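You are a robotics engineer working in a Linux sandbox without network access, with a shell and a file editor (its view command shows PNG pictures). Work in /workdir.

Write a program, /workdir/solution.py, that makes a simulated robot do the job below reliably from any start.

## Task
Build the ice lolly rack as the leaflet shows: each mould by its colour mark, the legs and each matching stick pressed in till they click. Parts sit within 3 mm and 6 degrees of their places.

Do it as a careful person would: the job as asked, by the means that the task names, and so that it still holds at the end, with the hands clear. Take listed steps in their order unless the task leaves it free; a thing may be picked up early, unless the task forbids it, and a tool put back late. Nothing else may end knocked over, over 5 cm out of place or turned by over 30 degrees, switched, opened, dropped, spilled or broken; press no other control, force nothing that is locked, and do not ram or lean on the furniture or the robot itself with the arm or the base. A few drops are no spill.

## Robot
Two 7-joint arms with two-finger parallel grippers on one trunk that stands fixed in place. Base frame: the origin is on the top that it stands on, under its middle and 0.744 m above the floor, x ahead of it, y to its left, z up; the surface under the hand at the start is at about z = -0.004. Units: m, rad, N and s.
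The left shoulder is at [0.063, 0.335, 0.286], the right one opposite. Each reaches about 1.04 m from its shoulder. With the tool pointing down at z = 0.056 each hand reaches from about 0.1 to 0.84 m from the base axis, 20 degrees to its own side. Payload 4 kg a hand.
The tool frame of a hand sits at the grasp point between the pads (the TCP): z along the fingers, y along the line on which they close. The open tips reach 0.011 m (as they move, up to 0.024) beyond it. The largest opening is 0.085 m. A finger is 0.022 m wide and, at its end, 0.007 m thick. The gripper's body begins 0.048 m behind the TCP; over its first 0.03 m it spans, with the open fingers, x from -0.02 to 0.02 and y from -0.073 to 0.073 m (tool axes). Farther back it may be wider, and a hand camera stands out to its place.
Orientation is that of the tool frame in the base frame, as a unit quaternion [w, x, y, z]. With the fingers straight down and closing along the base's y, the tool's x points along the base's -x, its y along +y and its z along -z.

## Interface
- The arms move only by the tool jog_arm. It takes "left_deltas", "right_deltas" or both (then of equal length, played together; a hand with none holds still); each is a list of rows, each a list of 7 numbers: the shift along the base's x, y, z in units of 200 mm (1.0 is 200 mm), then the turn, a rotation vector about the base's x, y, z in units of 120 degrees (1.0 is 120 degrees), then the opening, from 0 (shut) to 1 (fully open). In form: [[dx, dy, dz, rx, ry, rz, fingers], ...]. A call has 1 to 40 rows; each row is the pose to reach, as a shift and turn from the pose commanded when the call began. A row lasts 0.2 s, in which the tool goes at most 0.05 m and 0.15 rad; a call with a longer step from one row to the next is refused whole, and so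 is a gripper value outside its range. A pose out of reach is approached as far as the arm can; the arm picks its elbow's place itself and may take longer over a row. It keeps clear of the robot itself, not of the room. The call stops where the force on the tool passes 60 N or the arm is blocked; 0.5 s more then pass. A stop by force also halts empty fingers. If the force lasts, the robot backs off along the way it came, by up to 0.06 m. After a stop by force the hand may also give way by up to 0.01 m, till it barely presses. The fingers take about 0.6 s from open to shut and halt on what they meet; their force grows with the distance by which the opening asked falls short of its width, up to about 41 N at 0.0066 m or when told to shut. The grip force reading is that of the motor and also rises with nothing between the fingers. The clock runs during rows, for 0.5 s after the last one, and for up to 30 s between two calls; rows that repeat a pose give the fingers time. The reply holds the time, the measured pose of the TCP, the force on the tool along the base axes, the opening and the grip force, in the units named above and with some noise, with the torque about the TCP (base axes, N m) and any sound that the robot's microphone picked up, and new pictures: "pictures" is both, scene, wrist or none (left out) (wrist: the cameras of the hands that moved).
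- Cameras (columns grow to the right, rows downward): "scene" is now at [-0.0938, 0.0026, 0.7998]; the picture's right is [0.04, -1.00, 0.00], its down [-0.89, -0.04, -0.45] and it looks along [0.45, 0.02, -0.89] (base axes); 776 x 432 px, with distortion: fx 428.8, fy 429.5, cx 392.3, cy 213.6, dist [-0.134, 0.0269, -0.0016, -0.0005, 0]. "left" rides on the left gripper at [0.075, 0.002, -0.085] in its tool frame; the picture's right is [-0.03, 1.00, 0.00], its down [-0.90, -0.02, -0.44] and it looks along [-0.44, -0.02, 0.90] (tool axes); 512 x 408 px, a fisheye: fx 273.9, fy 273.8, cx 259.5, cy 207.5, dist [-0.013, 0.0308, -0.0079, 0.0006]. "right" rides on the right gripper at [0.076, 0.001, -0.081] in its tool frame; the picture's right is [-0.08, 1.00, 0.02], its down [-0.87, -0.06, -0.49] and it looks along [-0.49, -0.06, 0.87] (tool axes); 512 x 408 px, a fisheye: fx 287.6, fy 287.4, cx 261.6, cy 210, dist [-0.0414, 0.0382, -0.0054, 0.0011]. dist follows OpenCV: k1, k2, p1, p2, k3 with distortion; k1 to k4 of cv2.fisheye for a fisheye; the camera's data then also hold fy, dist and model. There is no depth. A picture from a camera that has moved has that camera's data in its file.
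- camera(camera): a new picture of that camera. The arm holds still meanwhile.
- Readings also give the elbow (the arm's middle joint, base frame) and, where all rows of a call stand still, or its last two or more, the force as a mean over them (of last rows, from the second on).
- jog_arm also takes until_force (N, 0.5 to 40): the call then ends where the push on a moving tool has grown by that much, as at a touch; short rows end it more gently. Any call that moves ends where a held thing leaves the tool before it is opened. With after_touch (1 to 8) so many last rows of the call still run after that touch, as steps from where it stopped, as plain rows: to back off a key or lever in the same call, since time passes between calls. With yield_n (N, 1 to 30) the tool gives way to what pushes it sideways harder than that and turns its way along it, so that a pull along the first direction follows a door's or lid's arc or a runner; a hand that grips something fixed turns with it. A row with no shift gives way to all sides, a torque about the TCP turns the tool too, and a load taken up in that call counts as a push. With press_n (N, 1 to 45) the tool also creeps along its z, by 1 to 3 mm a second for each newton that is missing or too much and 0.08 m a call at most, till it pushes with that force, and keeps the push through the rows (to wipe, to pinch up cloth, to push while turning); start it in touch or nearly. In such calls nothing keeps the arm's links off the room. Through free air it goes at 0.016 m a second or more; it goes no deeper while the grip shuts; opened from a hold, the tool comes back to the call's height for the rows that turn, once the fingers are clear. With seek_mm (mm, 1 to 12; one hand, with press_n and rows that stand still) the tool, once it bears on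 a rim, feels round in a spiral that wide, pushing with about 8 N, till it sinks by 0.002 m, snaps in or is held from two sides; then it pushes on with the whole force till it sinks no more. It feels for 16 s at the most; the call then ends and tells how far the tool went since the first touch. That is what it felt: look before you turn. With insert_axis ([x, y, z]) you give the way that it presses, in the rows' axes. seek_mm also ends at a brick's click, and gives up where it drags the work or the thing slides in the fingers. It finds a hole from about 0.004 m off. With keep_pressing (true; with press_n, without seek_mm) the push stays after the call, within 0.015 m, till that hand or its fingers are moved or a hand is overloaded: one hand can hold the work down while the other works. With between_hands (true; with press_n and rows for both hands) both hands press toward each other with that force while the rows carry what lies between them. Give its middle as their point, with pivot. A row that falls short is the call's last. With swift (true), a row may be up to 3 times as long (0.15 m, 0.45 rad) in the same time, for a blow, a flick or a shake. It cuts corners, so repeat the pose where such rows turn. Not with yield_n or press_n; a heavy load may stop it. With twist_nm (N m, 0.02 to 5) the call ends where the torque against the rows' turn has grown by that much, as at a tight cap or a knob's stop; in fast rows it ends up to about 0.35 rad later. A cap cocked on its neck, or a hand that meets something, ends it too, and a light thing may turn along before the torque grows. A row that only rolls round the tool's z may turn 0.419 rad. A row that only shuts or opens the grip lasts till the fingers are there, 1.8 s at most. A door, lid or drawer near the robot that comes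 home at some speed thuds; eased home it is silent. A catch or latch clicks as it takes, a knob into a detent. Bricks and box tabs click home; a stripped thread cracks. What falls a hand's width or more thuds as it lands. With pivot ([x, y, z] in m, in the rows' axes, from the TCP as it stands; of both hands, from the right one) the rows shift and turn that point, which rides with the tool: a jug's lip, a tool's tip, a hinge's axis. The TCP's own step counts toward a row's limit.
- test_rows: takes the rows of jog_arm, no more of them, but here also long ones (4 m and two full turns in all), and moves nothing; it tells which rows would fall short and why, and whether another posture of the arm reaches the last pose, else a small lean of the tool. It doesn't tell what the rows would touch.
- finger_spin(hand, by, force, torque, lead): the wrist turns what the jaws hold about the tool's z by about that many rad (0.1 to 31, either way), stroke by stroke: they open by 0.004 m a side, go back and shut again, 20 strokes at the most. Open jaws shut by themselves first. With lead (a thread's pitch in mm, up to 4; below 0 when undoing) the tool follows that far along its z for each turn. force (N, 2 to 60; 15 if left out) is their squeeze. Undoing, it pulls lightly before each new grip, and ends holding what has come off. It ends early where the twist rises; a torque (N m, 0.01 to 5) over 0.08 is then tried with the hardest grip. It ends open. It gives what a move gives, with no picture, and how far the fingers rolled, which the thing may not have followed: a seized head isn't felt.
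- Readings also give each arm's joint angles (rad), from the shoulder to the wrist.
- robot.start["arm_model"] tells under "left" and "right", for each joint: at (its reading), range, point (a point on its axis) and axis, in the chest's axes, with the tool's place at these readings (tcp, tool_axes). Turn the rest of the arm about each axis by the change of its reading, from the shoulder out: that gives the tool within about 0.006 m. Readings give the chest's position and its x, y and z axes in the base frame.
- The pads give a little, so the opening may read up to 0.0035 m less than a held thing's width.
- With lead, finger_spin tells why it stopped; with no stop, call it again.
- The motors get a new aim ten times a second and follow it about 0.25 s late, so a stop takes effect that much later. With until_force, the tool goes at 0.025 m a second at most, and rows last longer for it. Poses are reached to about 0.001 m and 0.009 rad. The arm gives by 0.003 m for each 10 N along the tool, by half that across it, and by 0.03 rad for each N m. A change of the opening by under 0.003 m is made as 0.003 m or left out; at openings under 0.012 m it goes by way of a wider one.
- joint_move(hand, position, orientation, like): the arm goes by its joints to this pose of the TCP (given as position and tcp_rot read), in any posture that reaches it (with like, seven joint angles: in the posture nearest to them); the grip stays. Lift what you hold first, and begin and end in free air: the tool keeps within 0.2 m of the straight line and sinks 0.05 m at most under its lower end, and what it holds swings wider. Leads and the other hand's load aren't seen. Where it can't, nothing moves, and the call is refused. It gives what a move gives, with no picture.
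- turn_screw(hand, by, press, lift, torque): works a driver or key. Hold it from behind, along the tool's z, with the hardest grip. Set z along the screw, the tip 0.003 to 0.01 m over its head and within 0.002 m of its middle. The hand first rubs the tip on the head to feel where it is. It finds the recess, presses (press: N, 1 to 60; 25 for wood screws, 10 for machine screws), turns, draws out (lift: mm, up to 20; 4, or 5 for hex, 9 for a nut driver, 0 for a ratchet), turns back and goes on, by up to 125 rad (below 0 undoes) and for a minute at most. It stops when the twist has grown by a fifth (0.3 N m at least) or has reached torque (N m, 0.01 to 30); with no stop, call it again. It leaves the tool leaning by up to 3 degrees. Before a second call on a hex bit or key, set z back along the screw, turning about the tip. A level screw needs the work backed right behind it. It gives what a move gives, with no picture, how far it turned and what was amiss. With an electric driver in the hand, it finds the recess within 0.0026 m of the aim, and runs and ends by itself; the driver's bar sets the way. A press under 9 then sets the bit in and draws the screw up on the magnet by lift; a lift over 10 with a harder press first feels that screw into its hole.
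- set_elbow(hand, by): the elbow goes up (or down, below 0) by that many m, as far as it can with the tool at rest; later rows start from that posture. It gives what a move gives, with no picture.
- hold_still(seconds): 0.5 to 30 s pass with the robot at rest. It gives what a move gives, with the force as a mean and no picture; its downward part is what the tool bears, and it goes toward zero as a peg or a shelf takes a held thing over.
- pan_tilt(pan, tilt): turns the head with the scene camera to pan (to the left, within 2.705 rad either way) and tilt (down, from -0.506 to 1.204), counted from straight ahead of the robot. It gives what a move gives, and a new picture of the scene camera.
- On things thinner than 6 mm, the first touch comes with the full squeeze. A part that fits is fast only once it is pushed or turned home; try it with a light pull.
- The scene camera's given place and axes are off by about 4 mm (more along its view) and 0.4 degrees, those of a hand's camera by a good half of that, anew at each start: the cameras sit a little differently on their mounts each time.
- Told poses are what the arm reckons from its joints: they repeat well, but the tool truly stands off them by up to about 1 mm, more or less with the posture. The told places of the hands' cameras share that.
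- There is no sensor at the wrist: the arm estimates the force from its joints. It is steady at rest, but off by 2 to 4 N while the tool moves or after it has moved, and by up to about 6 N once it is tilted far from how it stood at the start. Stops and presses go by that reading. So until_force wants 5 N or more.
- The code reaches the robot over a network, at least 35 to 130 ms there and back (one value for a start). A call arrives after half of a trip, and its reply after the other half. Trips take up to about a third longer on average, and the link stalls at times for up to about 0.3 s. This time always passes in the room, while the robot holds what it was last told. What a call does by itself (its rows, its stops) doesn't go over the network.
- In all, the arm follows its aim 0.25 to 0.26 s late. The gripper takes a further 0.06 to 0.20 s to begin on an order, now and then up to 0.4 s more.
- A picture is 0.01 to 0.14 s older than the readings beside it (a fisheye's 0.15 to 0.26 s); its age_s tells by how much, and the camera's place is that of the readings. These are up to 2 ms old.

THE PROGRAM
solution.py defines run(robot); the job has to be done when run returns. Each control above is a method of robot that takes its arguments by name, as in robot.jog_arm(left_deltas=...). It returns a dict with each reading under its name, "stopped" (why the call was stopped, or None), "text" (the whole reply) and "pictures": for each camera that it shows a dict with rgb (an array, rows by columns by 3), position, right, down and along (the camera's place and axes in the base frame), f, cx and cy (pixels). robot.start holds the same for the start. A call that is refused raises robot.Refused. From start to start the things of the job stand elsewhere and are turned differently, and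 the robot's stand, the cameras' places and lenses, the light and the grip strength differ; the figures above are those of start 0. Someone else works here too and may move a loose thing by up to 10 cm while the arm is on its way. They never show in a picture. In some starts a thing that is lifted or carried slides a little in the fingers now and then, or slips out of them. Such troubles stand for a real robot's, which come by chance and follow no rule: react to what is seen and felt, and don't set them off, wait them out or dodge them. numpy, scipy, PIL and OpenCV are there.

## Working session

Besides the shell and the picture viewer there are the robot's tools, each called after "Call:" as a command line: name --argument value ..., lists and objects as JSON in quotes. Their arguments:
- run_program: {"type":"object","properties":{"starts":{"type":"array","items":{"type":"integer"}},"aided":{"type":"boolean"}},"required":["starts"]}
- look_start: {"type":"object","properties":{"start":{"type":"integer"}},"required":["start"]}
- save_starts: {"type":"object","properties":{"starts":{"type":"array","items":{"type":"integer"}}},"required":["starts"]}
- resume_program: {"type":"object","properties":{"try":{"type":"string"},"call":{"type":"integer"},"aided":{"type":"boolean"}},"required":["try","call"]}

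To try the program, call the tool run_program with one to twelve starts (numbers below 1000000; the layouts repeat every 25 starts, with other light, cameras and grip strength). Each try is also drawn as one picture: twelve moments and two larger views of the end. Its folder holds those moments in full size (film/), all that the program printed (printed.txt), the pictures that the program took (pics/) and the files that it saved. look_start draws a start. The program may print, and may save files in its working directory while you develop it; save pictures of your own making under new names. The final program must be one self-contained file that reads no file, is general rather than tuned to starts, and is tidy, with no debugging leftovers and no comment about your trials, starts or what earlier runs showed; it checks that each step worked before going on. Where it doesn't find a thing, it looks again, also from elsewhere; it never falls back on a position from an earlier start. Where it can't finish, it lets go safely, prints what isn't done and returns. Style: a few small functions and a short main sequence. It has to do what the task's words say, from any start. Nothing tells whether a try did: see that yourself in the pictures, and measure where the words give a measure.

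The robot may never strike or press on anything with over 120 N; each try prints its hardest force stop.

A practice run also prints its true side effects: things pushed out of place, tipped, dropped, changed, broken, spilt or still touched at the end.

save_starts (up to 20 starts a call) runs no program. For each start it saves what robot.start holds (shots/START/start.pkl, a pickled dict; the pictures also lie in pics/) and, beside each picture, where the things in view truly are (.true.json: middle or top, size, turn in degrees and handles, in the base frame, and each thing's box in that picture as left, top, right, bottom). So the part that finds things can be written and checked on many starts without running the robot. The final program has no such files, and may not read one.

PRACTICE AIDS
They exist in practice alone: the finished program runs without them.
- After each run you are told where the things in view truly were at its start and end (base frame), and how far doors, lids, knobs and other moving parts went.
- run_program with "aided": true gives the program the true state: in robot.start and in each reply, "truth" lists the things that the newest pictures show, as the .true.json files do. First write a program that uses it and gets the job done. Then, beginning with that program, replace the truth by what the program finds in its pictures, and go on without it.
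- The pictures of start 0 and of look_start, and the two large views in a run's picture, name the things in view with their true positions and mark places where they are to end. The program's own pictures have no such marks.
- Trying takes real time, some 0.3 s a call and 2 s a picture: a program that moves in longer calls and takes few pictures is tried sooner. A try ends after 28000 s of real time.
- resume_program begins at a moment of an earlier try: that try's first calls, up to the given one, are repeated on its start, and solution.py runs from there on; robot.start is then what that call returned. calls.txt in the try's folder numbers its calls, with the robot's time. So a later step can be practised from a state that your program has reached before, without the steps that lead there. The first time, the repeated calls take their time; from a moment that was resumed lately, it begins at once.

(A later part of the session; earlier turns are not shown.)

View /workdir/v/m.png

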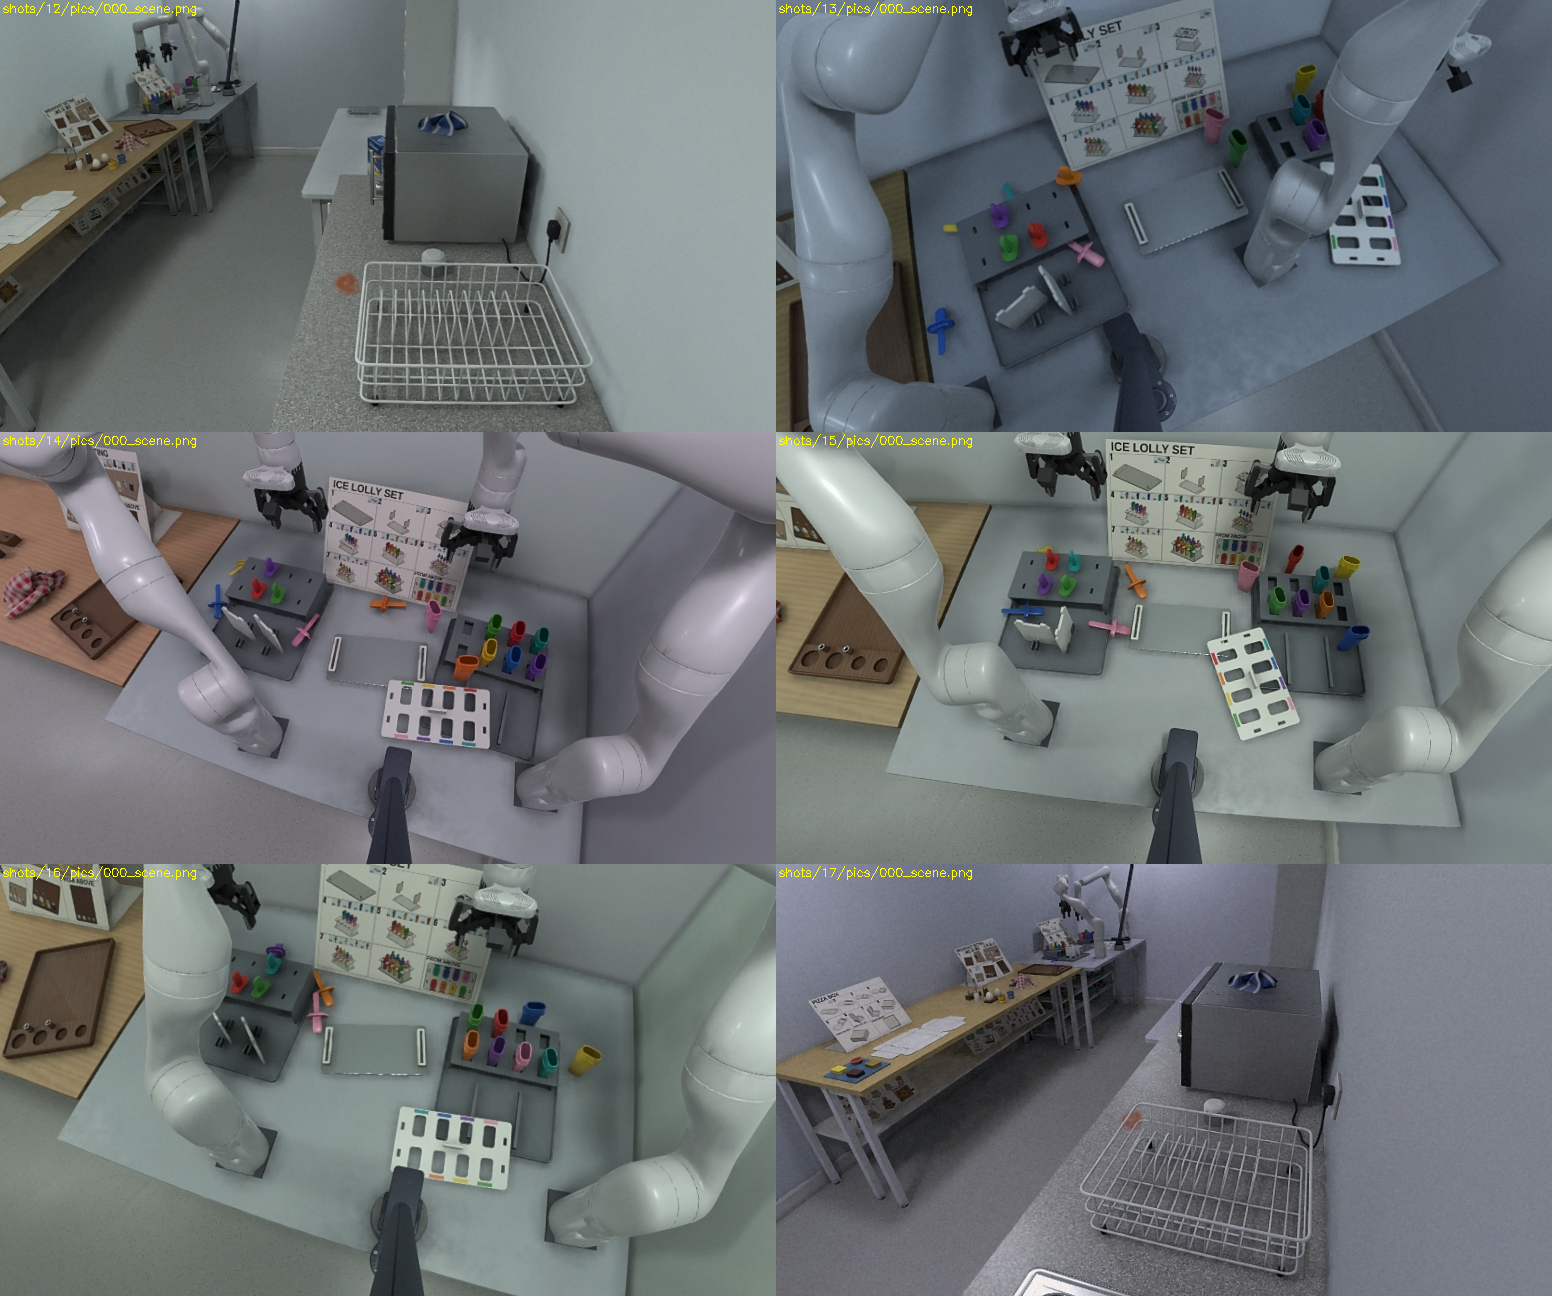

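View /workdir/v/m2.png

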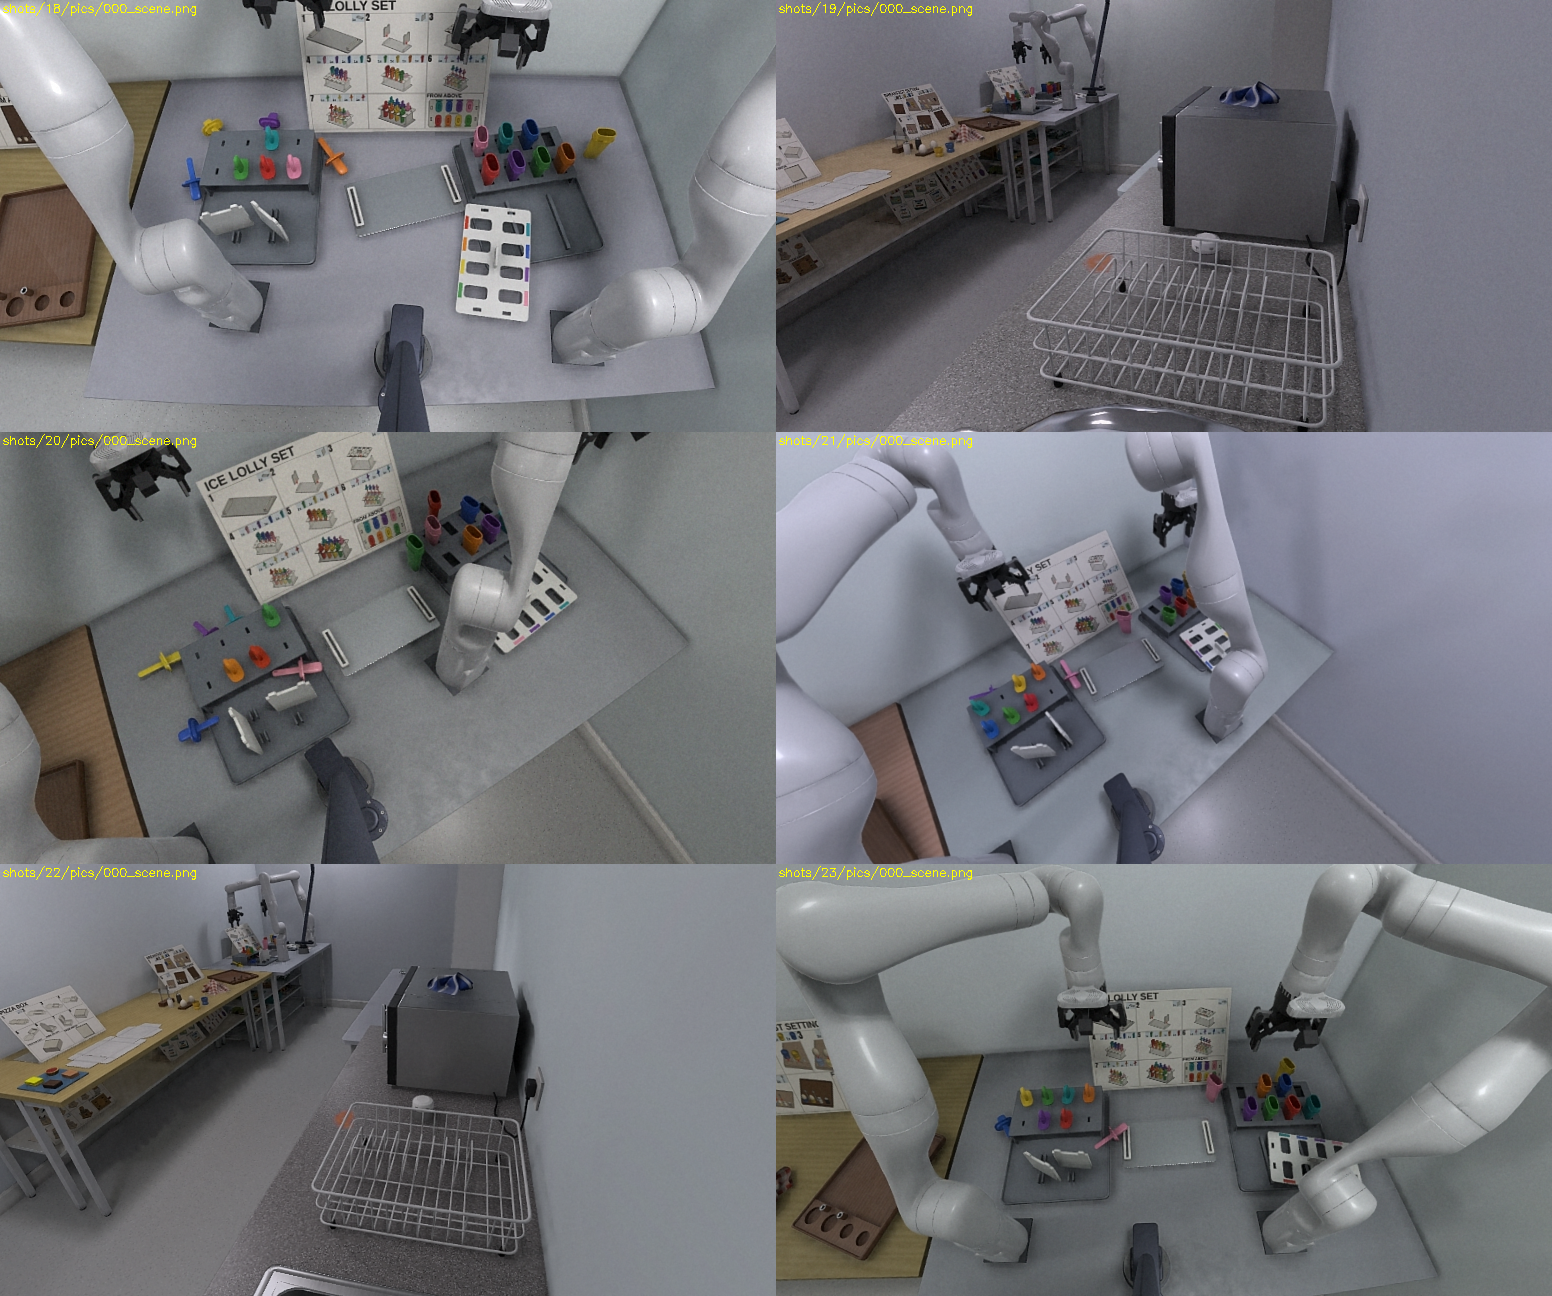

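View /workdir/v/m3.png

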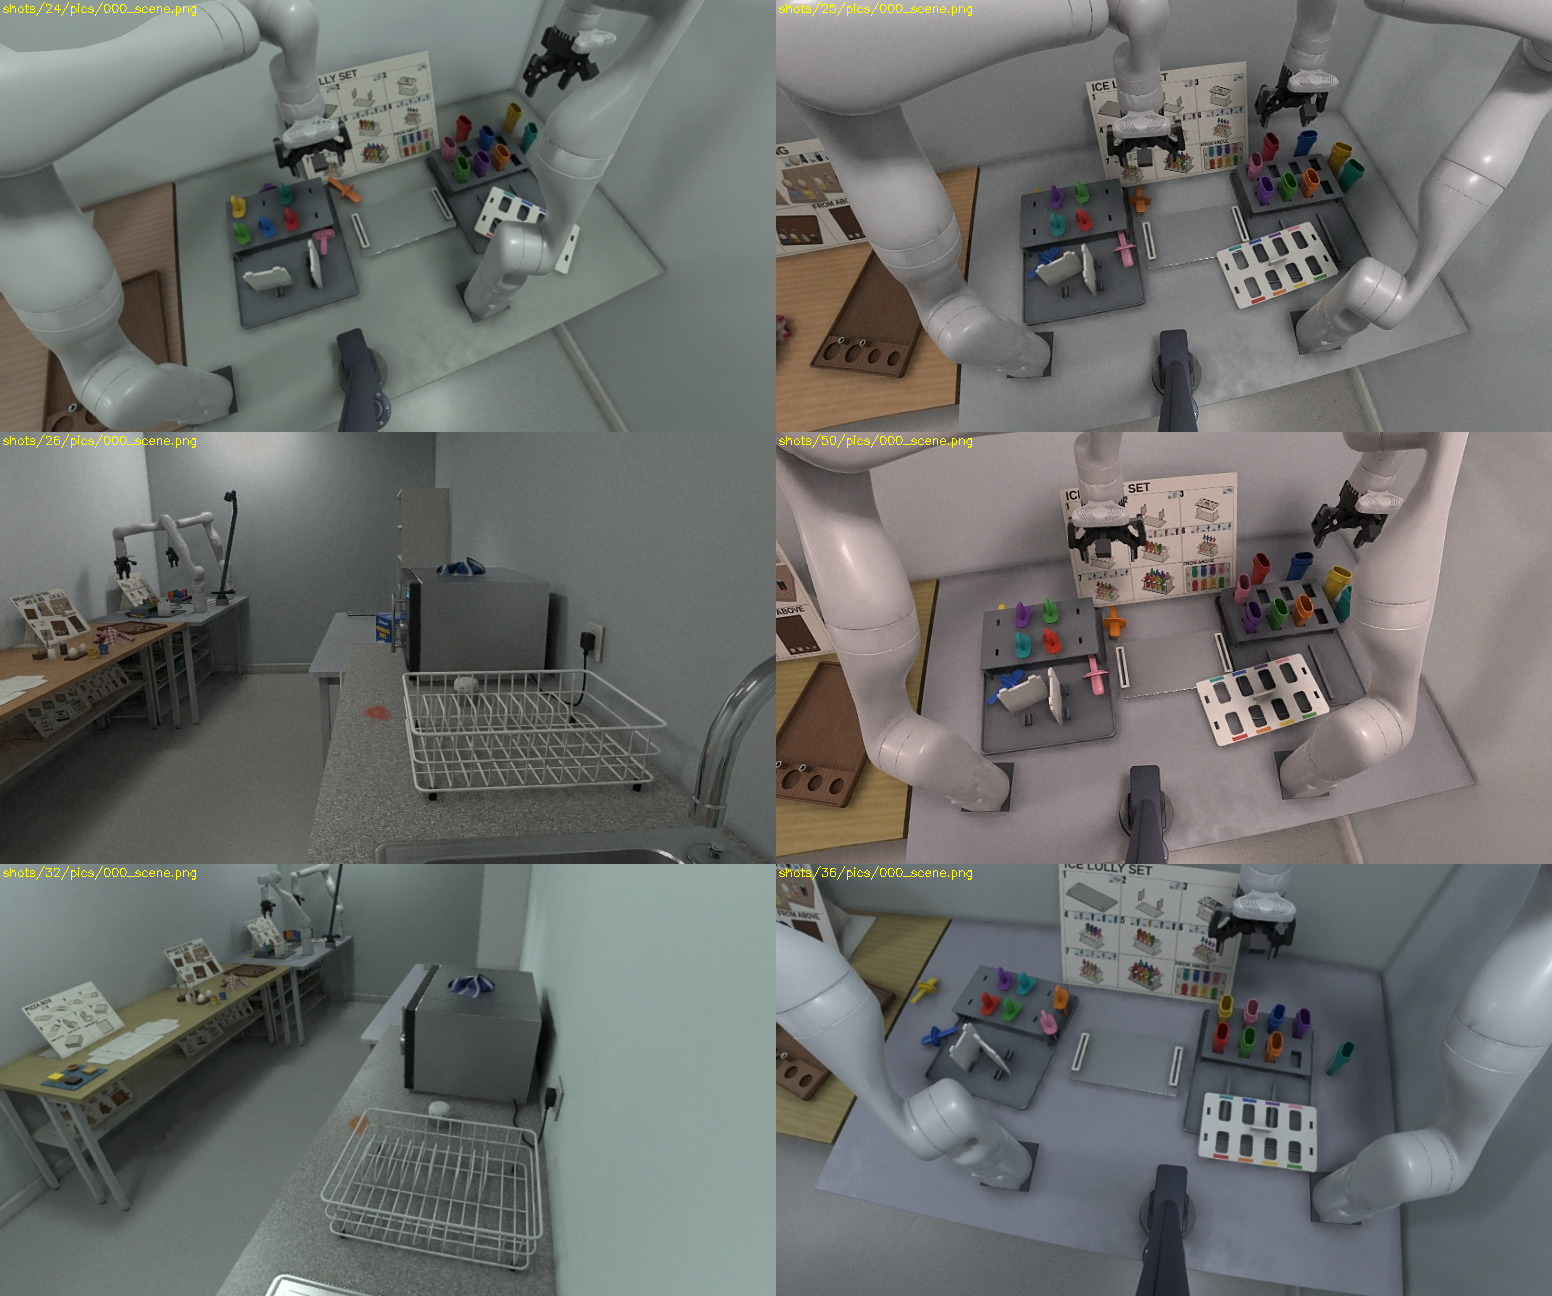

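View /workdir/runs/004_start6/pics/000_scene.png

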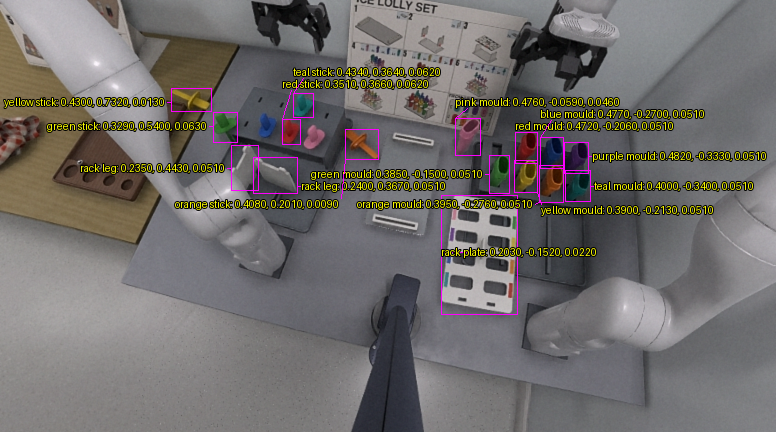

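```bash
cd /workdir; cat > truth.py <<'E'
import json,sys,glob,pickle
def truth(s):
    T={}
    for c in ('scene','left','right'):
        for t in json.load(open(f'shots/{s}/pics/000_{c}.true.json'))['things']:
            T[(t['name'],tuple(t.get('centre',t.get('top',[0]))))]=t
    return list(T.values())
if __name__=='__main__':
    names=set()
    for s in list(range(26))+[50]:
        T=truth(s)
        d=pickle.load(open(f'shots/{s}/start.pkl','rb'))
        print('start',s,len(T),'L',d['left_position'],'R',d['right_position'],'cam',d['pictures']['scene']['position'], d.get('head pan, tilt'))
        o=[]
        for t in T:
            names.add(t['name'])
            if t['name'] in('rack plate',) or t.get('tilt',0)>2:
                o.append(f"{t['name'][:8]} {t['centre']} y{t['yaw']:.0f} t{t['tilt']}")
        print('   ',' | '.join(o))
        print('   sizes',{(t['name'].split()[-1],tuple(t['size'])) for t in T})
    print(names)
E
python3 truth.py
```

```text
start 0 16 L [0.4581, 0.0365, 0.2376] R [0.4525, -0.3018, 0.3247] cam [-0.0938  0.0026  0.7998] [0.038, 1.1]
    rack pla [0.238, -0.272, 0.025] y-77 t3 | orange s [0.467, 0.065, 0.011] y-29 t77 | yellow s [0.458, 0.343, 0.022] y-168 t106
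   sizes {('plate', (0.27, 0.159, 0.028)), ('stick', (0.034, 0.06, 0.116)), ('leg', (0.006, 0.096, 0.106)), ('mould', (0.034, 0.058, 0.107))}
start 1 16 L [0.4175, 0.3486, 0.2992] R [0.3757, -0.0207, 0.3111] cam [-0.0986  0.0079  0.8033] [0.126, 1.126]
    rack pla [0.174, -0.115, 0.021] y-103 t8 | yellow s [0.403, 0.584, 0.016] y-175 t106
   sizes {('stick', (0.03, 0.052, 0.101)), ('mould', (0.03, 0.05, 0.094)), ('plate', (0.236, 0.139, 0.024)), ('leg', (0.006, 0.084, 0.093))}
start 2 16 L [0.4541, -0.076, 0.338] R [0.4778, -0.5811, 0.254] cam [-0.0954 -0.0246  0.8102] [-0.363, 1.019]
    rack pla [0.234, -0.516, 0.019] y-114 t3 | yellow s [0.433, 0.327, 0.009] y-21 t106
   sizes {('stick', (0.03, 0.052, 0.101)), ('plate', (0.235, 0.138, 0.024)), ('leg', (0.006, 0.084, 0.092)), ('mould', (0.03, 0.05, 0.093))}
start 3 16 L [0.3586, 0.2872, 0.3391] R [0.5358, -0.0926, 0.2475] cam [-0.0959  0.0064  0.8056] [0.099, 1.087]
    rack pla [0.188, -0.076, 0.024] y-74 t3 | yellow s [0.481, 0.597, 0.014] y136 t106
   sizes {('plate', (0.252, 0.148, 0.026)), ('leg', (0.006, 0.09, 0.099)), ('mould', (0.032, 0.054, 0.1)), ('stick', (0.032, 0.056, 0.108))}
start 4 16 L [0.5423, -0.0414, 0.28] R [0.5083, -0.5079, 0.2517] cam [-0.1077 -0.0239  0.7996] [-0.429, 1.185]
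    rack pla [0.292, -0.517, 0.024] y37 t0 | orange s [0.445, 0.063, 0.012] y7 t106
   sizes {('leg', (0.006, 0.091, 0.101)), ('plate', (0.256, 0.15, 0.026)), ('stick', (0.032, 0.057, 0.11)), ('mould', (0.032, 0.055, 0.102))}
start 5 16 L [0.5423, 0.0367, 0.3337] R [0.4983, -0.4826, 0.2415] cam [-0.0829 -0.0113  0.8211] [-0.145, 0.871]
    rack pla [0.192, -0.5, 0.023] y-90 t0 | orange s [0.467, -0.044, 0.01] y-161 t94
   sizes {('mould', (0.034, 0.058, 0.108)), ('stick', (0.034, 0.06, 0.116)), ('leg', (0.006, 0.097, 0.106)), ('plate', (0.271, 0.159, 0.028))}
start 6 16 L [0.429, 0.3335, 0.2914] R [0.4354, -0.1476, 0.3261] cam [-0.1037  0.0161  0.8004] [0.278, 1.171]
    rack pla [0.203, -0.152, 0.022] y5 t3 | orange s [0.408, 0.201, 0.009] y-119 t88 | yellow s [0.43, 0.732, 0.013] y86 t106 | green st [0.329, 0.54, 0.063] y48 t4
   sizes {('leg', (0.006, 0.096, 0.105)), ('stick', (0.034, 0.059, 0.115)), ('plate', (0.268, 0.157, 0.028)), ('mould', (0.034, 0.057, 0.106))}
start 7 16 L [0.3699, 0.691, 0.2821] R [0.4301, -0.1628, 0.2785] cam [-1.6952  3.3062  1.5101] None
    rack pla [0.231, -0.16, 0.025] y45 t6 | orange s [0.484, 0.27, 0.016] y-41 t106 | yellow s [0.514, 0.545, 0.016] y-98 t106
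   sizes {('leg', (0.006, 0.083, 0.092)), ('plate', (0.233, 0.137, 0.024)), ('mould', (0.029, 0.05, 0.092)), ('stick', (0.029, 0.051, 0.1))}
start 8 16 L [0.2891, 0.7339, 0.3] R [0.5368, -0.0847, 0.2948] cam [-0.0999  0.0161  0.8036] [0.262, 1.121]
    rack pla [0.185, -0.135, 0.027] y6 t7 | yellow s [0.415, 0.596, 0.016] y158 t106 | teal sti [0.512, 0.402, 0.016] y-3 t106
   sizes {('plate', (0.265, 0.155, 0.027)), ('leg', (0.006, 0.094, 0.104)), ('mould', (0.033, 0.056, 0.105)), ('stick', (0.033, 0.058, 0.113))}
start 9 16 L [0.4713, 0.2703, 0.2382] R [0.4424, -0.1241, 0.2486] cam [-0.0952  0.0264  0.8112] [0.387, 1.005]
    rack pla [0.18, -0.053, 0.023] y106 t5 | orange s [0.428, 0.254, 0.018] y-130 t98 | yellow s [0.511, 0.673, 0.016] y152 t106
   sizes {('plate', (0.264, 0.155, 0.027)), ('leg', (0.006, 0.094, 0.104)), ('mould', (0.033, 0.056, 0.105)), ('stick', (0.033, 0.058, 0.113))}
start 10 16 L [0.3748, -0.0292, 0.2438] R [0.4158, -0.4694, 0.2621] cam [-0.095  -0.0178  0.8084] [-0.267, 1.045]
    rack pla [0.198, -0.52, 0.019] y3 t6
   sizes {('stick', (0.031, 0.055, 0.106)), ('mould', (0.031, 0.053, 0.098)), ('leg', (0.006, 0.089, 0.097)), ('plate', (0.248, 0.146, 0.026))}
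start 11 16 L [0.4675, 0.4185, 0.2692] R [0.5366, -0.0875, 0.2904] cam [-1.4041  3.813   0.8172] None
    rack pla [0.185, -0.173, 0.023] y-93 t0 | yellow s [0.474, 0.677, 0.012] y174 t106
   sizes {('mould', (0.031, 0.052, 0.096)), ('plate', (0.242, 0.142, 0.025)), ('leg', (0.006, 0.086, 0.095)), ('stick', (0.031, 0.053, 0.104))}
start 12 16 L [0.4768, 0.4077, 0.2964] R [0.5363, -0.0871, 0.276] cam [-1.4653  3.7481  0.873 ] None
    rack pla [0.146, -0.166, 0.024] y13 t4 | orange s [0.362, 0.301, 0.061] y-177 t3
   sizes {('plate', (0.255, 0.15, 0.026)), ('stick', (0.032, 0.056, 0.109)), ('leg', (0.006, 0.091, 0.1)), ('mould', (0.032, 0.054, 0.101))}
start 13 16 L [0.5352, -0.0941, 0.2664] R [0.1677, -0.6622, 0.2497] cam [-0.1049 -0.0297  0.8039] [-0.494, 1.115]
    rack pla [0.05, -0.576, 0.03] y149 t0 | orange s [0.4, -0.035, 0.067] y154 t3 | yellow s [0.423, 0.214, 0.027] y-158 t108 | teal sti [0.457, 0.106, 0.015] y3 t83
   sizes {('plate', (0.255, 0.15, 0.026)), ('stick', (0.032, 0.056, 0.109)), ('leg', (0.006, 0.091, 0.1)), ('mould', (0.032, 0.054, 0.101))}
start 14 16 L [0.454, 0.3003, 0.3123] R [0.4523, -0.0844, 0.2824] cam [-0.0957  0.0121  0.8064] [0.187, 1.075]
    rack pla [0.199, -0.077, 0.024] y93 t3 | orange s [0.502, 0.101, 0.015] y87 t106 | yellow s [0.558, 0.589, 0.018] y31 t108 | teal sti [0.546, 0.382, 0.021] y-10 t114
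   sizes {('mould', (0.033, 0.055, 0.103)), ('plate', (0.259, 0.152, 0.027)), ('stick', (0.033, 0.057, 0.111)), ('leg', (0.006, 0.093, 0.102))}
start 15 16 L [0.4629, 0.2847, 0.2856] R [0.4436, -0.1203, 0.3124] cam [-0.0965  0.0101  0.8053] [0.157, 1.093]
    rack pla [0.227, -0.137, 0.024] y-155 t5 | orange s [0.455, 0.176, 0.017] y-141 t106 | yellow s [0.495, 0.443, 0.017] y-1 t106
   sizes {('leg', (0.006, 0.085, 0.094)), ('plate', (0.238, 0.14, 0.025)), ('mould', (0.03, 0.051, 0.094)), ('stick', (0.03, 0.053, 0.102))}
start 16 16 L [0.4416, 0.4453, 0.2396] R [0.4561, -0.0595, 0.2611] cam [-0.0974  0.0141  0.8053] [0.222, 1.093]
    rack pla [0.157, -0.078, 0.015] y-87 t7 | orange s [0.483, 0.289, 0.011] y-141 t106 | yellow s [0.49, 0.589, 0.012] y168 t107
   sizes {('plate', (0.234, 0.137, 0.024)), ('stick', (0.029, 0.052, 0.1)), ('leg', (0.006, 0.083, 0.092)), ('mould', (0.029, 0.05, 0.093))}
start 17 16 L [0.3855, 0.251, 0.3298] R [0.4422, -0.1273, 0.2524] cam [-1.4374  3.7187  0.8413] None
    rack pla [0.181, -0.089, 0.024] y94 t5 | orange s [0.49, 0.179, 0.03] y61 t114
   sizes {('plate', (0.257, 0.151, 0.027)), ('stick', (0.032, 0.057, 0.11)), ('mould', (0.032, 0.055, 0.102)), ('leg', (0.006, 0.092, 0.101))}
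start 18 16 L [0.4857, 0.2438, 0.3293] R [0.448, -0.104, 0.3122] cam [-0.0965  0.0064  0.805 ] [0.101, 1.098]
    rack pla [0.207, -0.169, 0.021] y177 t3 | orange s [0.421, 0.203, 0.014] y-137 t106 | yellow s [0.471, 0.506, 0.014] y48 t106
   sizes {('plate', (0.239, 0.14, 0.025)), ('leg', (0.006, 0.085, 0.094)), ('mould', (0.03, 0.051, 0.095)), ('stick', (0.03, 0.053, 0.102))}
start 19 16 L [0.3881, 0.3812, 0.3335] R [0.3746, -0.0333, 0.292] cam [-1.4782  3.8161  0.6693] None
    rack pla [0.201, -0.083, 0.022] y58 t3 | yellow s [0.579, 0.556, 0.012] y4 t106 | teal sti [0.501, 0.297, 0.061] y93 t4
   sizes {('leg', (0.006, 0.096, 0.106)), ('mould', (0.034, 0.057, 0.107)), ('stick', (0.034, 0.06, 0.116)), ('plate', (0.27, 0.158, 0.028))}
start 20 16 L [0.5436, -0.0055, 0.3053] R [0.2086, -0.7818, 0.2527] cam [-0.1114 -0.037   0.8026] [-0.649, 1.136]
    rack pla [0.086, -0.549, 0.028] y90 t0 | yellow s [0.45, 0.194, 0.017] y-86 t106 | teal sti [0.449, 0.008, 0.013] y-2 t85
   sizes {('mould', (0.031, 0.052, 0.096)), ('plate', (0.242, 0.142, 0.025)), ('leg', (0.006, 0.086, 0.095)), ('stick', (0.031, 0.053, 0.104))}
start 21 16 L [0.5435, 0.0125, 0.3023] R [0.5112, -0.4866, 0.2965] cam [-0.1002 -0.0406  0.8137] [-0.597, 0.969]
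    rack pla [0.25, -0.487, 0.023] y2 t4
   sizes {('plate', (0.252, 0.148, 0.026)), ('leg', (0.006, 0.09, 0.099)), ('mould', (0.032, 0.054, 0.1)), ('stick', (0.032, 0.056, 0.108))}
start 22 16 L [0.4466, 0.4229, 0.3133] R [0.374, -0.0445, 0.3453] cam [-1.7087  3.6537  0.8528] None
    rack pla [0.139, -0.161, 0.028] y-10 t7 | yellow s [0.369, 0.601, 0.016] y169 t106
   sizes {('stick', (0.034, 0.059, 0.114)), ('leg', (0.006, 0.095, 0.105)), ('plate', (0.267, 0.157, 0.028)), ('mould', (0.034, 0.057, 0.106))}
start 23 16 L [0.4481, 0.1036, 0.2972] R [0.3623, -0.283, 0.3413] cam [-0.0864 -0.002   0.8154] [-0.028, 0.946]
    rack pla [0.235, -0.467, 0.022] y-100 t3
   sizes {('leg', (0.006, 0.091, 0.1)), ('stick', (0.032, 0.056, 0.109)), ('plate', (0.253, 0.149, 0.026)), ('mould', (0.032, 0.054, 0.101))}
start 24 16 L [0.3736, -0.0442, 0.2712] R [0.3769, -0.5879, 0.3231] cam [-0.0951 -0.0237  0.8102] [-0.351, 1.019]
    rack pla [0.183, -0.536, 0.026] y-138 t6 | orange s [0.484, -0.1, 0.015] y-144 t106
   sizes {('leg', (0.006, 0.095, 0.105)), ('stick', (0.034, 0.059, 0.115)), ('plate', (0.267, 0.157, 0.028)), ('mould', (0.034, 0.057, 0.106))}
start 25 16 L [0.3756, 0.024, 0.2726] R [0.465, -0.282, 0.2721] cam [-0.0924 -0.0064  0.809 ] [-0.094, 1.037]
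    rack pla [0.238, -0.272, 0.025] y-77 t3 | orange s [0.467, 0.065, 0.011] y-29 t77 | yellow s [0.458, 0.343, 0.022] y-168 t106
   sizes {('plate', (0.27, 0.159, 0.028)), ('stick', (0.034, 0.06, 0.116)), ('leg', (0.006, 0.096, 0.106)), ('mould', (0.034, 0.058, 0.107))}
start 50 16 L [0.4564, 0.0553, 0.2491] R [0.5023, -0.4399, 0.2332] cam [-0.0936 -0.0036  0.8075] [-0.052, 1.058]
    rack pla [0.238, -0.272, 0.025] y-77 t3 | orange s [0.467, 0.065, 0.011] y-29 t77 | yellow s [0.458, 0.343, 0.022] y-168 t106
   sizes {('plate', (0.27, 0.159, 0.028)), ('stick', (0.034, 0.06, 0.116)), ('leg', (0.006, 0.096, 0.106)), ('mould', (0.034, 0.058, 0.107))}
{'yellow mould', 'orange mould', 'orange stick', 'green mould', 'pink mould', 'red stick', 'rack plate', 'teal mould', 'rack leg', 'yellow stick', 'green stick', 'blue mould', 'teal stick', 'purple mould', 'red mould'}
```

```bash
cd /workdir; cat > mot.py <<'E'
import numpy as np, cv2, pickle, time, os
from scipy.spatial.transform import Rotation as Rot
DOWN=np.array([[-1.,0,0],[0,1,0],[0,0,-1]])
def rz(a): return Rot.from_rotvec([0,0,a]).as_matrix()
def ry(a): return Rot.from_rotvec([0,a,0]).as_matrix()
def rx(a): return Rot.from_rotvec([a,0,0]).as_matrix()
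class Bot:
    def __init__(s,robot):
        s.r=robot; s.last=robot.start; s.open={'left':1.,'right':1.}; s.n=0
        for h in s.open: s.open[h]=min(1,s.last[h+'_opening']/0.085)
    def pose(s,h):
        q=s.last[h+'_tcp_rot']
        return np.array(s.last[h+'_position']),Rot.from_quat([q[1],q[2],q[3],q[0]]).as_matrix()
    def go(s,h,p=None,R=None,o=None,step=0.045,hold=0,**kw):
        p0,R0=s.pose(h)
        p=p0 if p is None else np.array(p); R=R0 if R is None else R
        if o is not None: s.open[h]=min(1,o/0.085)
        rv=Rot.from_matrix(R@R0.T).as_rotvec()
        n=int(max(1,np.ceil(np.linalg.norm(p-p0)/step),np.ceil(np.linalg.norm(rv)/0.14)))
        rows=[list((p-p0)*k/n/0.2)+list(rv*k/n/np.radians(120))+[s.open[h]] for k in range(1,n+1)]
        rows+= [rows[-1]]*hold
        s.last=s.r.jog_arm(**{h+'_deltas':rows},**kw)
        if s.last['stopped']: print('STOP',s.last['stopped'])
        return s.last
    def pic(s,h,tag=''):
        r=s.r.camera(camera=h); P=r['pictures'][h]
        P=dict(P); P['tool']=s.pose(h) if h!='scene' else None; P['truth']=r.get('truth')
        pickle.dump(P,open(f'p{s.n:03d}_{h}{tag}.pkl','wb')); s.n+=1
        return P
E
cat > body.py <<'E'
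def run(robot):
    b=Bot(robot)
    print(os.getcwd(), os.listdir('.'), os.path.exists('/workdir/mot.py'))
    print([a for a in dir(robot) if not a.startswith('_')])
    t=time.time()
    b.go('left',[0.35,0.25,0.30]); print(b.last['text']); print({k:v for k,v in b.last.items() if k!='text'})
    b.pic('left')
    b.go('right',[0.36,-0.10,0.20],ry(-0.7)@DOWN); b.pic('right')
    b.go('right',[0.48,-0.17,0.20],ry(-0.7)@DOWN); b.pic('right')
    b.go('right',[0.48,-0.06,0.20],ry(-0.7)@DOWN); b.pic('right')
    b.go('right',[0.48,0.05,0.20],ry(-0.7)@DOWN); b.pic('right')
    b.go('right',[0.50,-0.17,0.28],ry(-0.7)@DOWN); b.pic('right')
    b.go('right',[0.50,0.0,0.28],ry(-0.7)@DOWN); b.pic('right')
    b.go('right',[0.36,-0.08,0.18],DOWN); b.pic('right')
    b.go('right',[0.37,0.02,0.07],DOWN); b.pic('right')
    b.go('right',[0.27,-0.27,0.18],DOWN); b.pic('right')
    b.go('right',[0.27,-0.27,0.09],DOWN); b.pic('right')
    b.go('right',[0.30,-0.27,0.2],DOWN)
    b.go('right',[0.44,-0.33,0.15],DOWN); b.pic('right')
    b.go('right',[0.50,-0.50,0.15],DOWN); b.pic('right')
    b.go('left',[0.27,0.22,0.16],DOWN); b.pic('left')
    b.go('left',[0.39,0.22,0.16],DOWN); b.pic('left')
    b.go('left',[0.46,0.06,0.14],DOWN); b.pic('left')
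    b.go('left',[0.47,0.34,0.16],rz(-1.5)@DOWN); b.pic('left')
    r=robot.camera(camera='scene'); print(r['text'], list(r))
    print(time.time()-t)
E
cat mot.py body.py > solution.py
```

```text
(no output)
```

Call:
run_program --starts '[0]' --aided true

```text
start 0: the program ran to its end; ended at 38 s after 36 calls; force stops 0; side effects: none; picture: runs/005_start0/film.png
truly, at the start (base frame, m): rack plate middle [0.238, -0.272, 0.025], turned -77.0 degrees; red mould middle [0.574, -0.317, 0.05], turned -77.0 degrees; orange mould middle [0.43, -0.391, 0.055], turned -86.0 degrees; yellow mould middle [0.533, -0.517, 0.05], turned -34.0 degrees; green mould middle [0.423, -0.328, 0.055], turned 97.0 degrees; teal mould middle [0.463, -0.529, 0.05], turned -60.0 degrees; blue mould middle [0.587, -0.429, 0.05], turned -173.0 degrees; purple mould middle [0.415, -0.264, 0.055], turned 97.0 degrees; pink mould middle [0.498, -0.254, 0.055], turned 85.0 degrees; rack leg middle [0.25, 0.257, 0.054], turned 26.0 degrees; rack leg middle [0.244, 0.188, 0.054], turned 96.0 degrees; red stick middle [0.365, 0.201, 0.066], turned -66.0 degrees; orange stick middle [0.467, 0.065, 0.011], turned -29.0 degrees; yellow stick middle [0.458, 0.343, 0.022], turned -168.0 degrees; green stick middle [0.448, 0.211, 0.066], turned -78.0 degrees; teal stick middle [0.358, 0.264, 0.066], turned 97.0 degrees
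truly, at the end (base frame, m): rack plate middle [0.238, -0.272, 0.025], turned -77.0 degrees; red mould middle [0.574, -0.317, 0.05], turned -77.0 degrees; orange mould middle [0.43, -0.391, 0.055], turned -86.0 degrees; yellow mould middle [0.533, -0.517, 0.05], turned -34.0 degrees; green mould middle [0.423, -0.328, 0.055], turned 97.0 degrees; teal mould middle [0.463, -0.529, 0.05], turned -60.0 degrees; blue mould middle [0.587, -0.429, 0.05], turned -173.0 degrees; purple mould middle [0.415, -0.264, 0.055], turned 97.0 degrees; pink mould middle [0.498, -0.254, 0.055], turned 85.0 degrees; rack leg middle [0.25, 0.257, 0.054], turned 26.0 degrees; rack leg middle [0.244, 0.188, 0.054], turned 96.0 degrees; red stick middle [0.365, 0.201, 0.066], turned -66.0 degrees; orange stick middle [0.467, 0.065, 0.011], turned -29.0 degrees; yellow stick middle [0.458, 0.343, 0.022], turned -168.0 degrees; green stick middle [0.448, 0.211, 0.066], turned -78.0 degrees; teal stick middle [0.358, 0.264, 0.066], turned 97.0 degrees
est axes': [[1.0, 0.0001, 0.0], [-0.0001, 1.0, 0.0], [0.0, 0.0, 1.0]], 'head pan, tilt': [0.038, 1.1], 'truth': [{'name': 'rack plate', 'centre': [0.238, -0.272, 0.025], 'size': [0.27, 0.159, 0.028], 'yaw': -77.0, 'tilt': 3, 'foot_top_z': [0.003, 0.048]}, {'name': 'red mould', 'centre': [0.574, -0.317, 0.05], 'size': [0.034, 0.058, 0.107], 'yaw': -77.0, 'tilt': 0, 'foot_top_z': [-0.004, 0.103]}, {'name': 'orange mould', 'centre': [0.43, -0.391, 0.055], 'size': [0.034, 0.058, 0.107], 'yaw': -86.0, 'tilt': 0, 'foot_top_z': [0.001, 0.108]}, {'name': 'yellow mould', 'centre': [0.533, -0.517, 0.05], 'size': [0.034, 0.058, 0.107], 'yaw': -34.0, 'tilt': 0, 'foot_top_z': [-0.004, 0.103]}, {'name': 'green mould', 'centre': [0.423, -0.328, 0.055], 'size':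 [0.034, 0.058, 0.107], 'yaw': 97.0, 'tilt': 0, 'foot_top_z': [0.001, 0.108]}, {'name': 'teal mould', 'centre': [0.463, -0.529, 0.05], 'size': [0.034, 0.058, 0.107], 'yaw': -60.0, 'tilt': 0, 'foot_top_z': [-0.004, 0.103]}, {'name': 'blue mould', 'centre': [0.587, -0.429, 0.05], 'size': [0.034, 0.058, 0.107], 'yaw': -173.0, 'tilt': 0, 'foot_top_z': [-0.004, 0.103]}, {'name': 'purple mould', 'centre': [0.415, -0.264, 0.055], 'size': [0.034, 0.058, 0.107], 'yaw': 97.0, 'tilt': 0, 'foot_top_z': [0.001, 0.108]}, {'name': 'pink mould', 'centre': [0.498, -0.254, 0.055], 'size': [0.034, 0.058, 0.107], 'yaw': 85.0, 'tilt': 0, 'foot_top_z': [0.001, 0.108]}, {'name': 'rack leg', 'centre': [0.25, 0.257, 0.054], 'size': [0.006, 0.096, 0.106], 'yaw': 26.0, 'tilt': 0, 'foot_top_z': [0.001, 0.107]}, {'name': 'rack leg', 'centre': [0.244, 0.188, 0.054], 'size': [0.006, 0.096, 0.106], 'yaw': 96.0, 'tilt': 0, 'foot_top_z': [0.001, 0.107]}, {'name': 'red stick', 'centre': [0.365, 0.201, 0.066], 'size': [0.034, 0.06, 0.116], 'yaw': -66.0, 'tilt': 0, 'foot_top_z': [0.008, 0.124]}, {'name': 'orange stick', 'centre': [0.467, 0.065, 0.011], 'size': [0.034, 0.06, 0.116], 'yaw': -29.0, 'tilt': 77, 'foot_top_z': [-0.022, 0.044]}, {'name': 'yellow stick', 'centre': [0.458, 0.343, 0.022], 'size': [0.034, 0.06, 0.116], 'yaw': -168.0, 'tilt': 106, 'foot_top_z': [-0.011, 0.054]}, {'name': 'green stick', 'centre': [0.448, 0.211, 0.066], 'size': [0.034, 0.06, 0.116], 'yaw': -78.0, 'tilt': 0, 'foot_top_z': [0.008, 0.124]}, {'name': 'teal stick', 'centre': [0.358, 0.264, 0.066], 'size': [0.034, 0.06, 0.116], 'yaw': 97.0, 'tilt': 0, 'foot_top_z': [0.008, 0.124]}], 'pictures': {}}
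taken ['stopped', 'text', 'taken', 'truth', 'pictures']
37.60756731033325
```

```bash
cd /workdir; ls runs/005_start0 runs/005_start0/*/ | head -90; head -c 2500 runs/005_start0/printed.txt; head -5 runs/005_start0/calls.txt | cut -c1-300
```

```text
runs/005_start0:
calls.txt
film
film.png
p000_left.pkl
p001_right.pkl
p002_right.pkl
p003_right.pkl
p004_right.pkl
p005_right.pkl
p006_right.pkl
p007_right.pkl
p008_right.pkl
p009_right.pkl
p010_right.pkl
p011_right.pkl
p012_right.pkl
p013_left.pkl
p014_left.pkl
p015_left.pkl
p016_left.pkl
pics
printed.txt
solution.py

runs/005_start0/film/:
00_0s.png
01_7s.png
02_7s.png
03_13s.png
04_19s.png
05_25s.png
06_25s.png
07_30s.png
08_38s.png
09_38s.png
10_38s.png
11_38s.png

runs/005_start0/pics/:
000_left.json
000_left.png
000_right.json
000_right.png
000_scene.json
000_scene.png
002_left.json
002_left.png
004_right.json
004_right.png
007_right.json
007_right.png
009_right.json
009_right.png
011_right.json
011_right.png
014_right.json
014_right.png
016_right.json
016_right.png
018_right.json
018_right.png
021_right.json
021_right.png
023_right.json
023_right.png
025_right.json
025_right.png
029_right.json
029_right.png
031_right.json
031_right.png
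034_left.json
034_left.png
036_left.json
036_left.png
038_left.json
038_left.png
041_left.json
041_left.png
042_scene.json
042_scene.png
/workdir/runs/005_start0 ['.link', 'solution.py', 'printed.txt', 'pics'] True
['Refused', 'start']
clock: 1.9
left_position: [0.3494, 0.25, 0.2998]
left_tcp_rot: [0.0, 0.0, 1.0, -0.001]
left_ft_force: [0.1, 0.7, -2.1]
left_wrist_torque: [-0.12, 0.03, 0.04]
left_opening: 0.0852
left_grip_force: 0.1
left_joint angles: [0.103, 0.007, -0.161, 1.878, 0.0, 1.257, 2.878]
left_elbow: [0.0619, 0.3351, 0.7071]
right_position: [0.4525, -0.3016, 0.3247]
right_tcp_rot: [0.0, 0.0, 1.0, 0.001]
right_ft_force: [-0.3, 0.8, 0.9]
right_wrist_torque: [-0.11, -0.03, -0.03]
right_opening: 0.0852
right_grip_force: 0.1
right_joint angles: [-0.803, 0.574, -1.457, 1.541, 0.569, 1.532, 2.485]
right_elbow: [0.2069, -0.4979, 0.643]
left joints allow a turn about the tool's z of: [0.175, -5.934]
chest position: [-0.0, 0.0001, 0.2858]
chest axes: [[1.0, 0.0001, 0.0], [-0.0001, 1.0, 0.0], [0.0, 0.0, 1.0]]
head pan, tilt: [0.038, 1.1]
{'stopped': None, 'clock': 1.9, 'left_position': [0.3494, 0.25, 0.2998], 'left_tcp_rot': [0.0, 0.0, 1.0, -0.001], 'left_ft_force': [0.1, 0.7, -2.1], 'left_wrist_torque': [-0.12, 0.03, 0.04], 'left_opening': 0.0852, 'left_grip_force': 0.1, 'left_joint angles': [0.103, 0.007, -0.161, 1.878, 0.0, 1.257, 2.878], 'left_elbow': [0.0619, 0.3351, 0.7071], 'right_position': [0.4525, -0.3016, 0.3247], 'right_tcp_rot': [0.0, 0.0, 1.0, 0.001], 'right_ft_force': [-0.3, 0.8, 0.9], 'right_wrist_torque': [-0.11, -0.03, -0.03], 'right_opening': 0.0852, 'right_grip_force': 0.1, 'right_joint angles': [-0.803, 0.574, -1.457, 1.541, 0.569, 1.532, 2.485], 'right_elbow': [0.2069, -0.4979, 0.643], "left joints allow a turn about the tool's z of": [0.175, -5.934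], 'chest position': [-0.0, 0.0001, 0.2858], 'chest axes': [[1.0, 0.0001, 0.0], [-0.0001, 1.0, 0.0], [0.0, 0.0, 1.0]], 'head pan, tilt': [0.038, 1.1], 'truth': [{'name': 'rack plate', 'centre': [0.238, -0.272, 0.025], 'size': [0.27, 0.159, 0.028], 'yaw': -77.0, 'tilt': 3, 'foot_top_z': [0.003, 0.048]}, {'name': 'red mould', 'centre': [0.574, -0.317, 0.05], 'size': [0.034, 0.058, 0.107], 'yaw': -77.0, 'tilt': 0, 'foot_top_z': [-0.004, 0.103]}, {'name': 'orange mould', 'centre': [0.43, -0.391, 0.055], 'size': [0.034, 0.058, 0.107], 'yaw': -86.0, 'tilt': 0, 'foot_top_z': [0.001, 0.108]}, {'name': 'yellow mould', 'centre': [0.533, -0.517, 0.05], 'size': [0.034, 0.058, 0.107], 'yaw': -34.0, 'tilt': 0, 'foot_top_z': [-0.004, 0.103]}, {'name': 'green mould', 'centre': [0.423, -0.328, 0.055], 'size': [0.034, 0.058, 0.107], 'yaw': 97.1 1.9 s jog_arm
2 2.0 s camera
3 4.7 s jog_arm
4 4.8 s camera
5 6.9 s jog_arm
```

View /workdir/runs/005_start0/film.png

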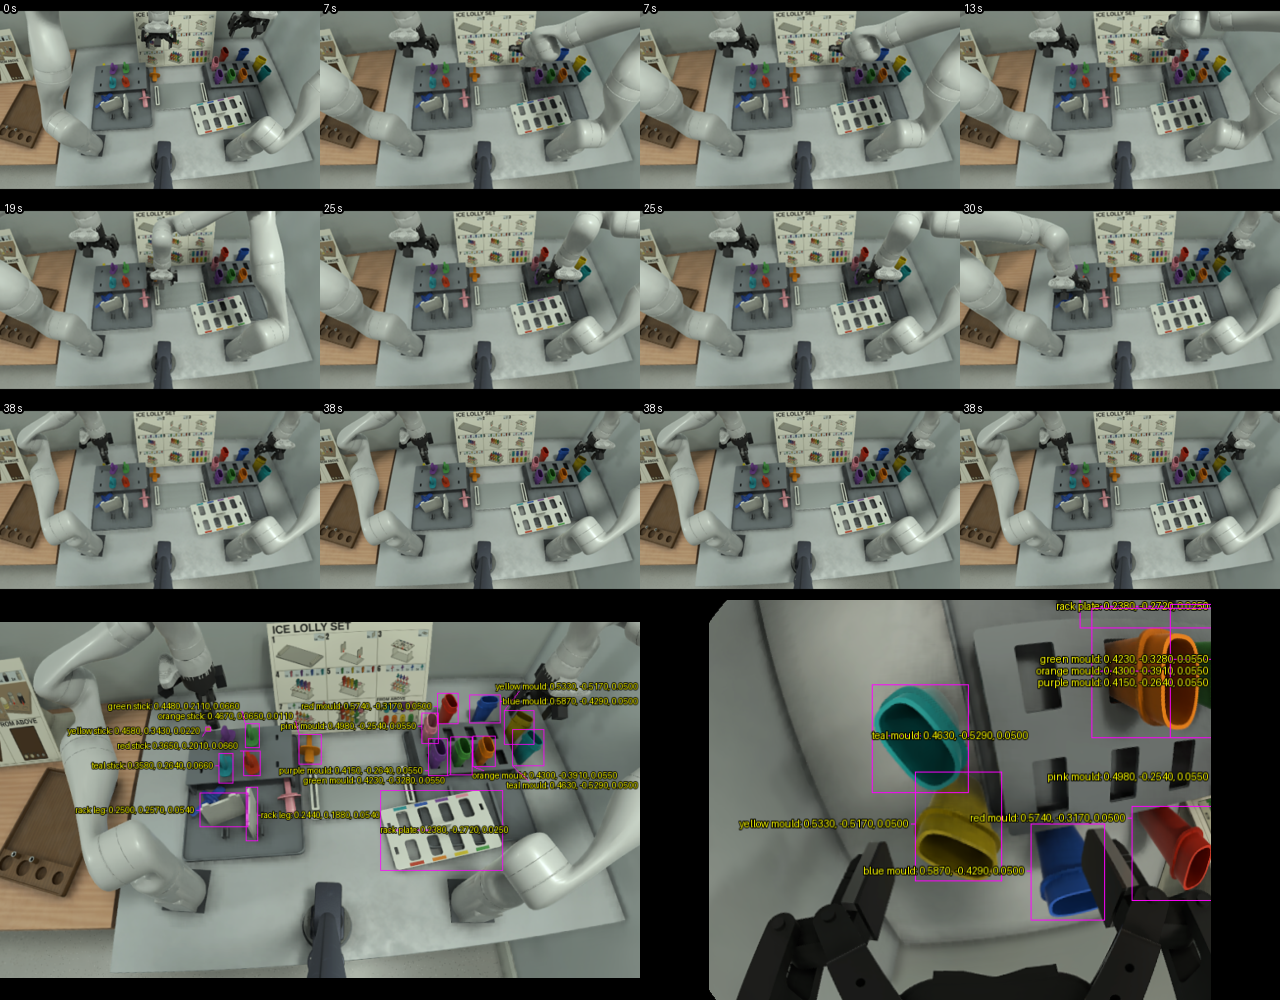

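```bash
cd /workdir; cat > show.py <<'E'
import sys, cv2, numpy as np, pickle
# show.py out cols scale rot files...
out, cols, scale, rot = sys.argv[1], int(sys.argv[2]), float(sys.argv[3]), int(sys.argv[4])
fs=sys.argv[5:]
def load(f):
    crop=None
    if ':' in f: f,c=f.split(':'); crop=[int(x) for x in c.split(',')]
    i=pickle.load(open(f,'rb'))['rgb'][...,::-1].copy() if f.endswith('pkl') else cv2.imread(f)
    if crop: i=i[crop[1]:crop[3],crop[0]:crop[2]]
    if rot: i=i[::-1,::-1].copy()
    return cv2.resize(i,None,fx=scale,fy=scale,interpolation=cv2.INTER_CUBIC if scale>1 else cv2.INTER_AREA)
ims=[load(f) for f in fs]
h=max(i.shape[0] for i in ims); w=max(i.shape[1] for i in ims)
rows=(len(ims)+cols-1)//cols
M=np.zeros((rows*h,cols*w,3),np.uint8)
for k,i in enumerate(ims):
    M[k//cols*h:k//cols*h+i.shape[0],k%cols*w:k%cols*w+i.shape[1]]=i
    cv2.putText(M,fs[k].split('/')[-1],(k%cols*w+2,k//cols*h+h-4),0,0.4,(0,255,255),1)
cv2.imwrite(out,M)
E
R=runs/005_start0; python3 show.py v/m.png 2 1.7 1 $R/p002* $R/p003* $R/p005* $R/p006*
```

```text
(no output)
```

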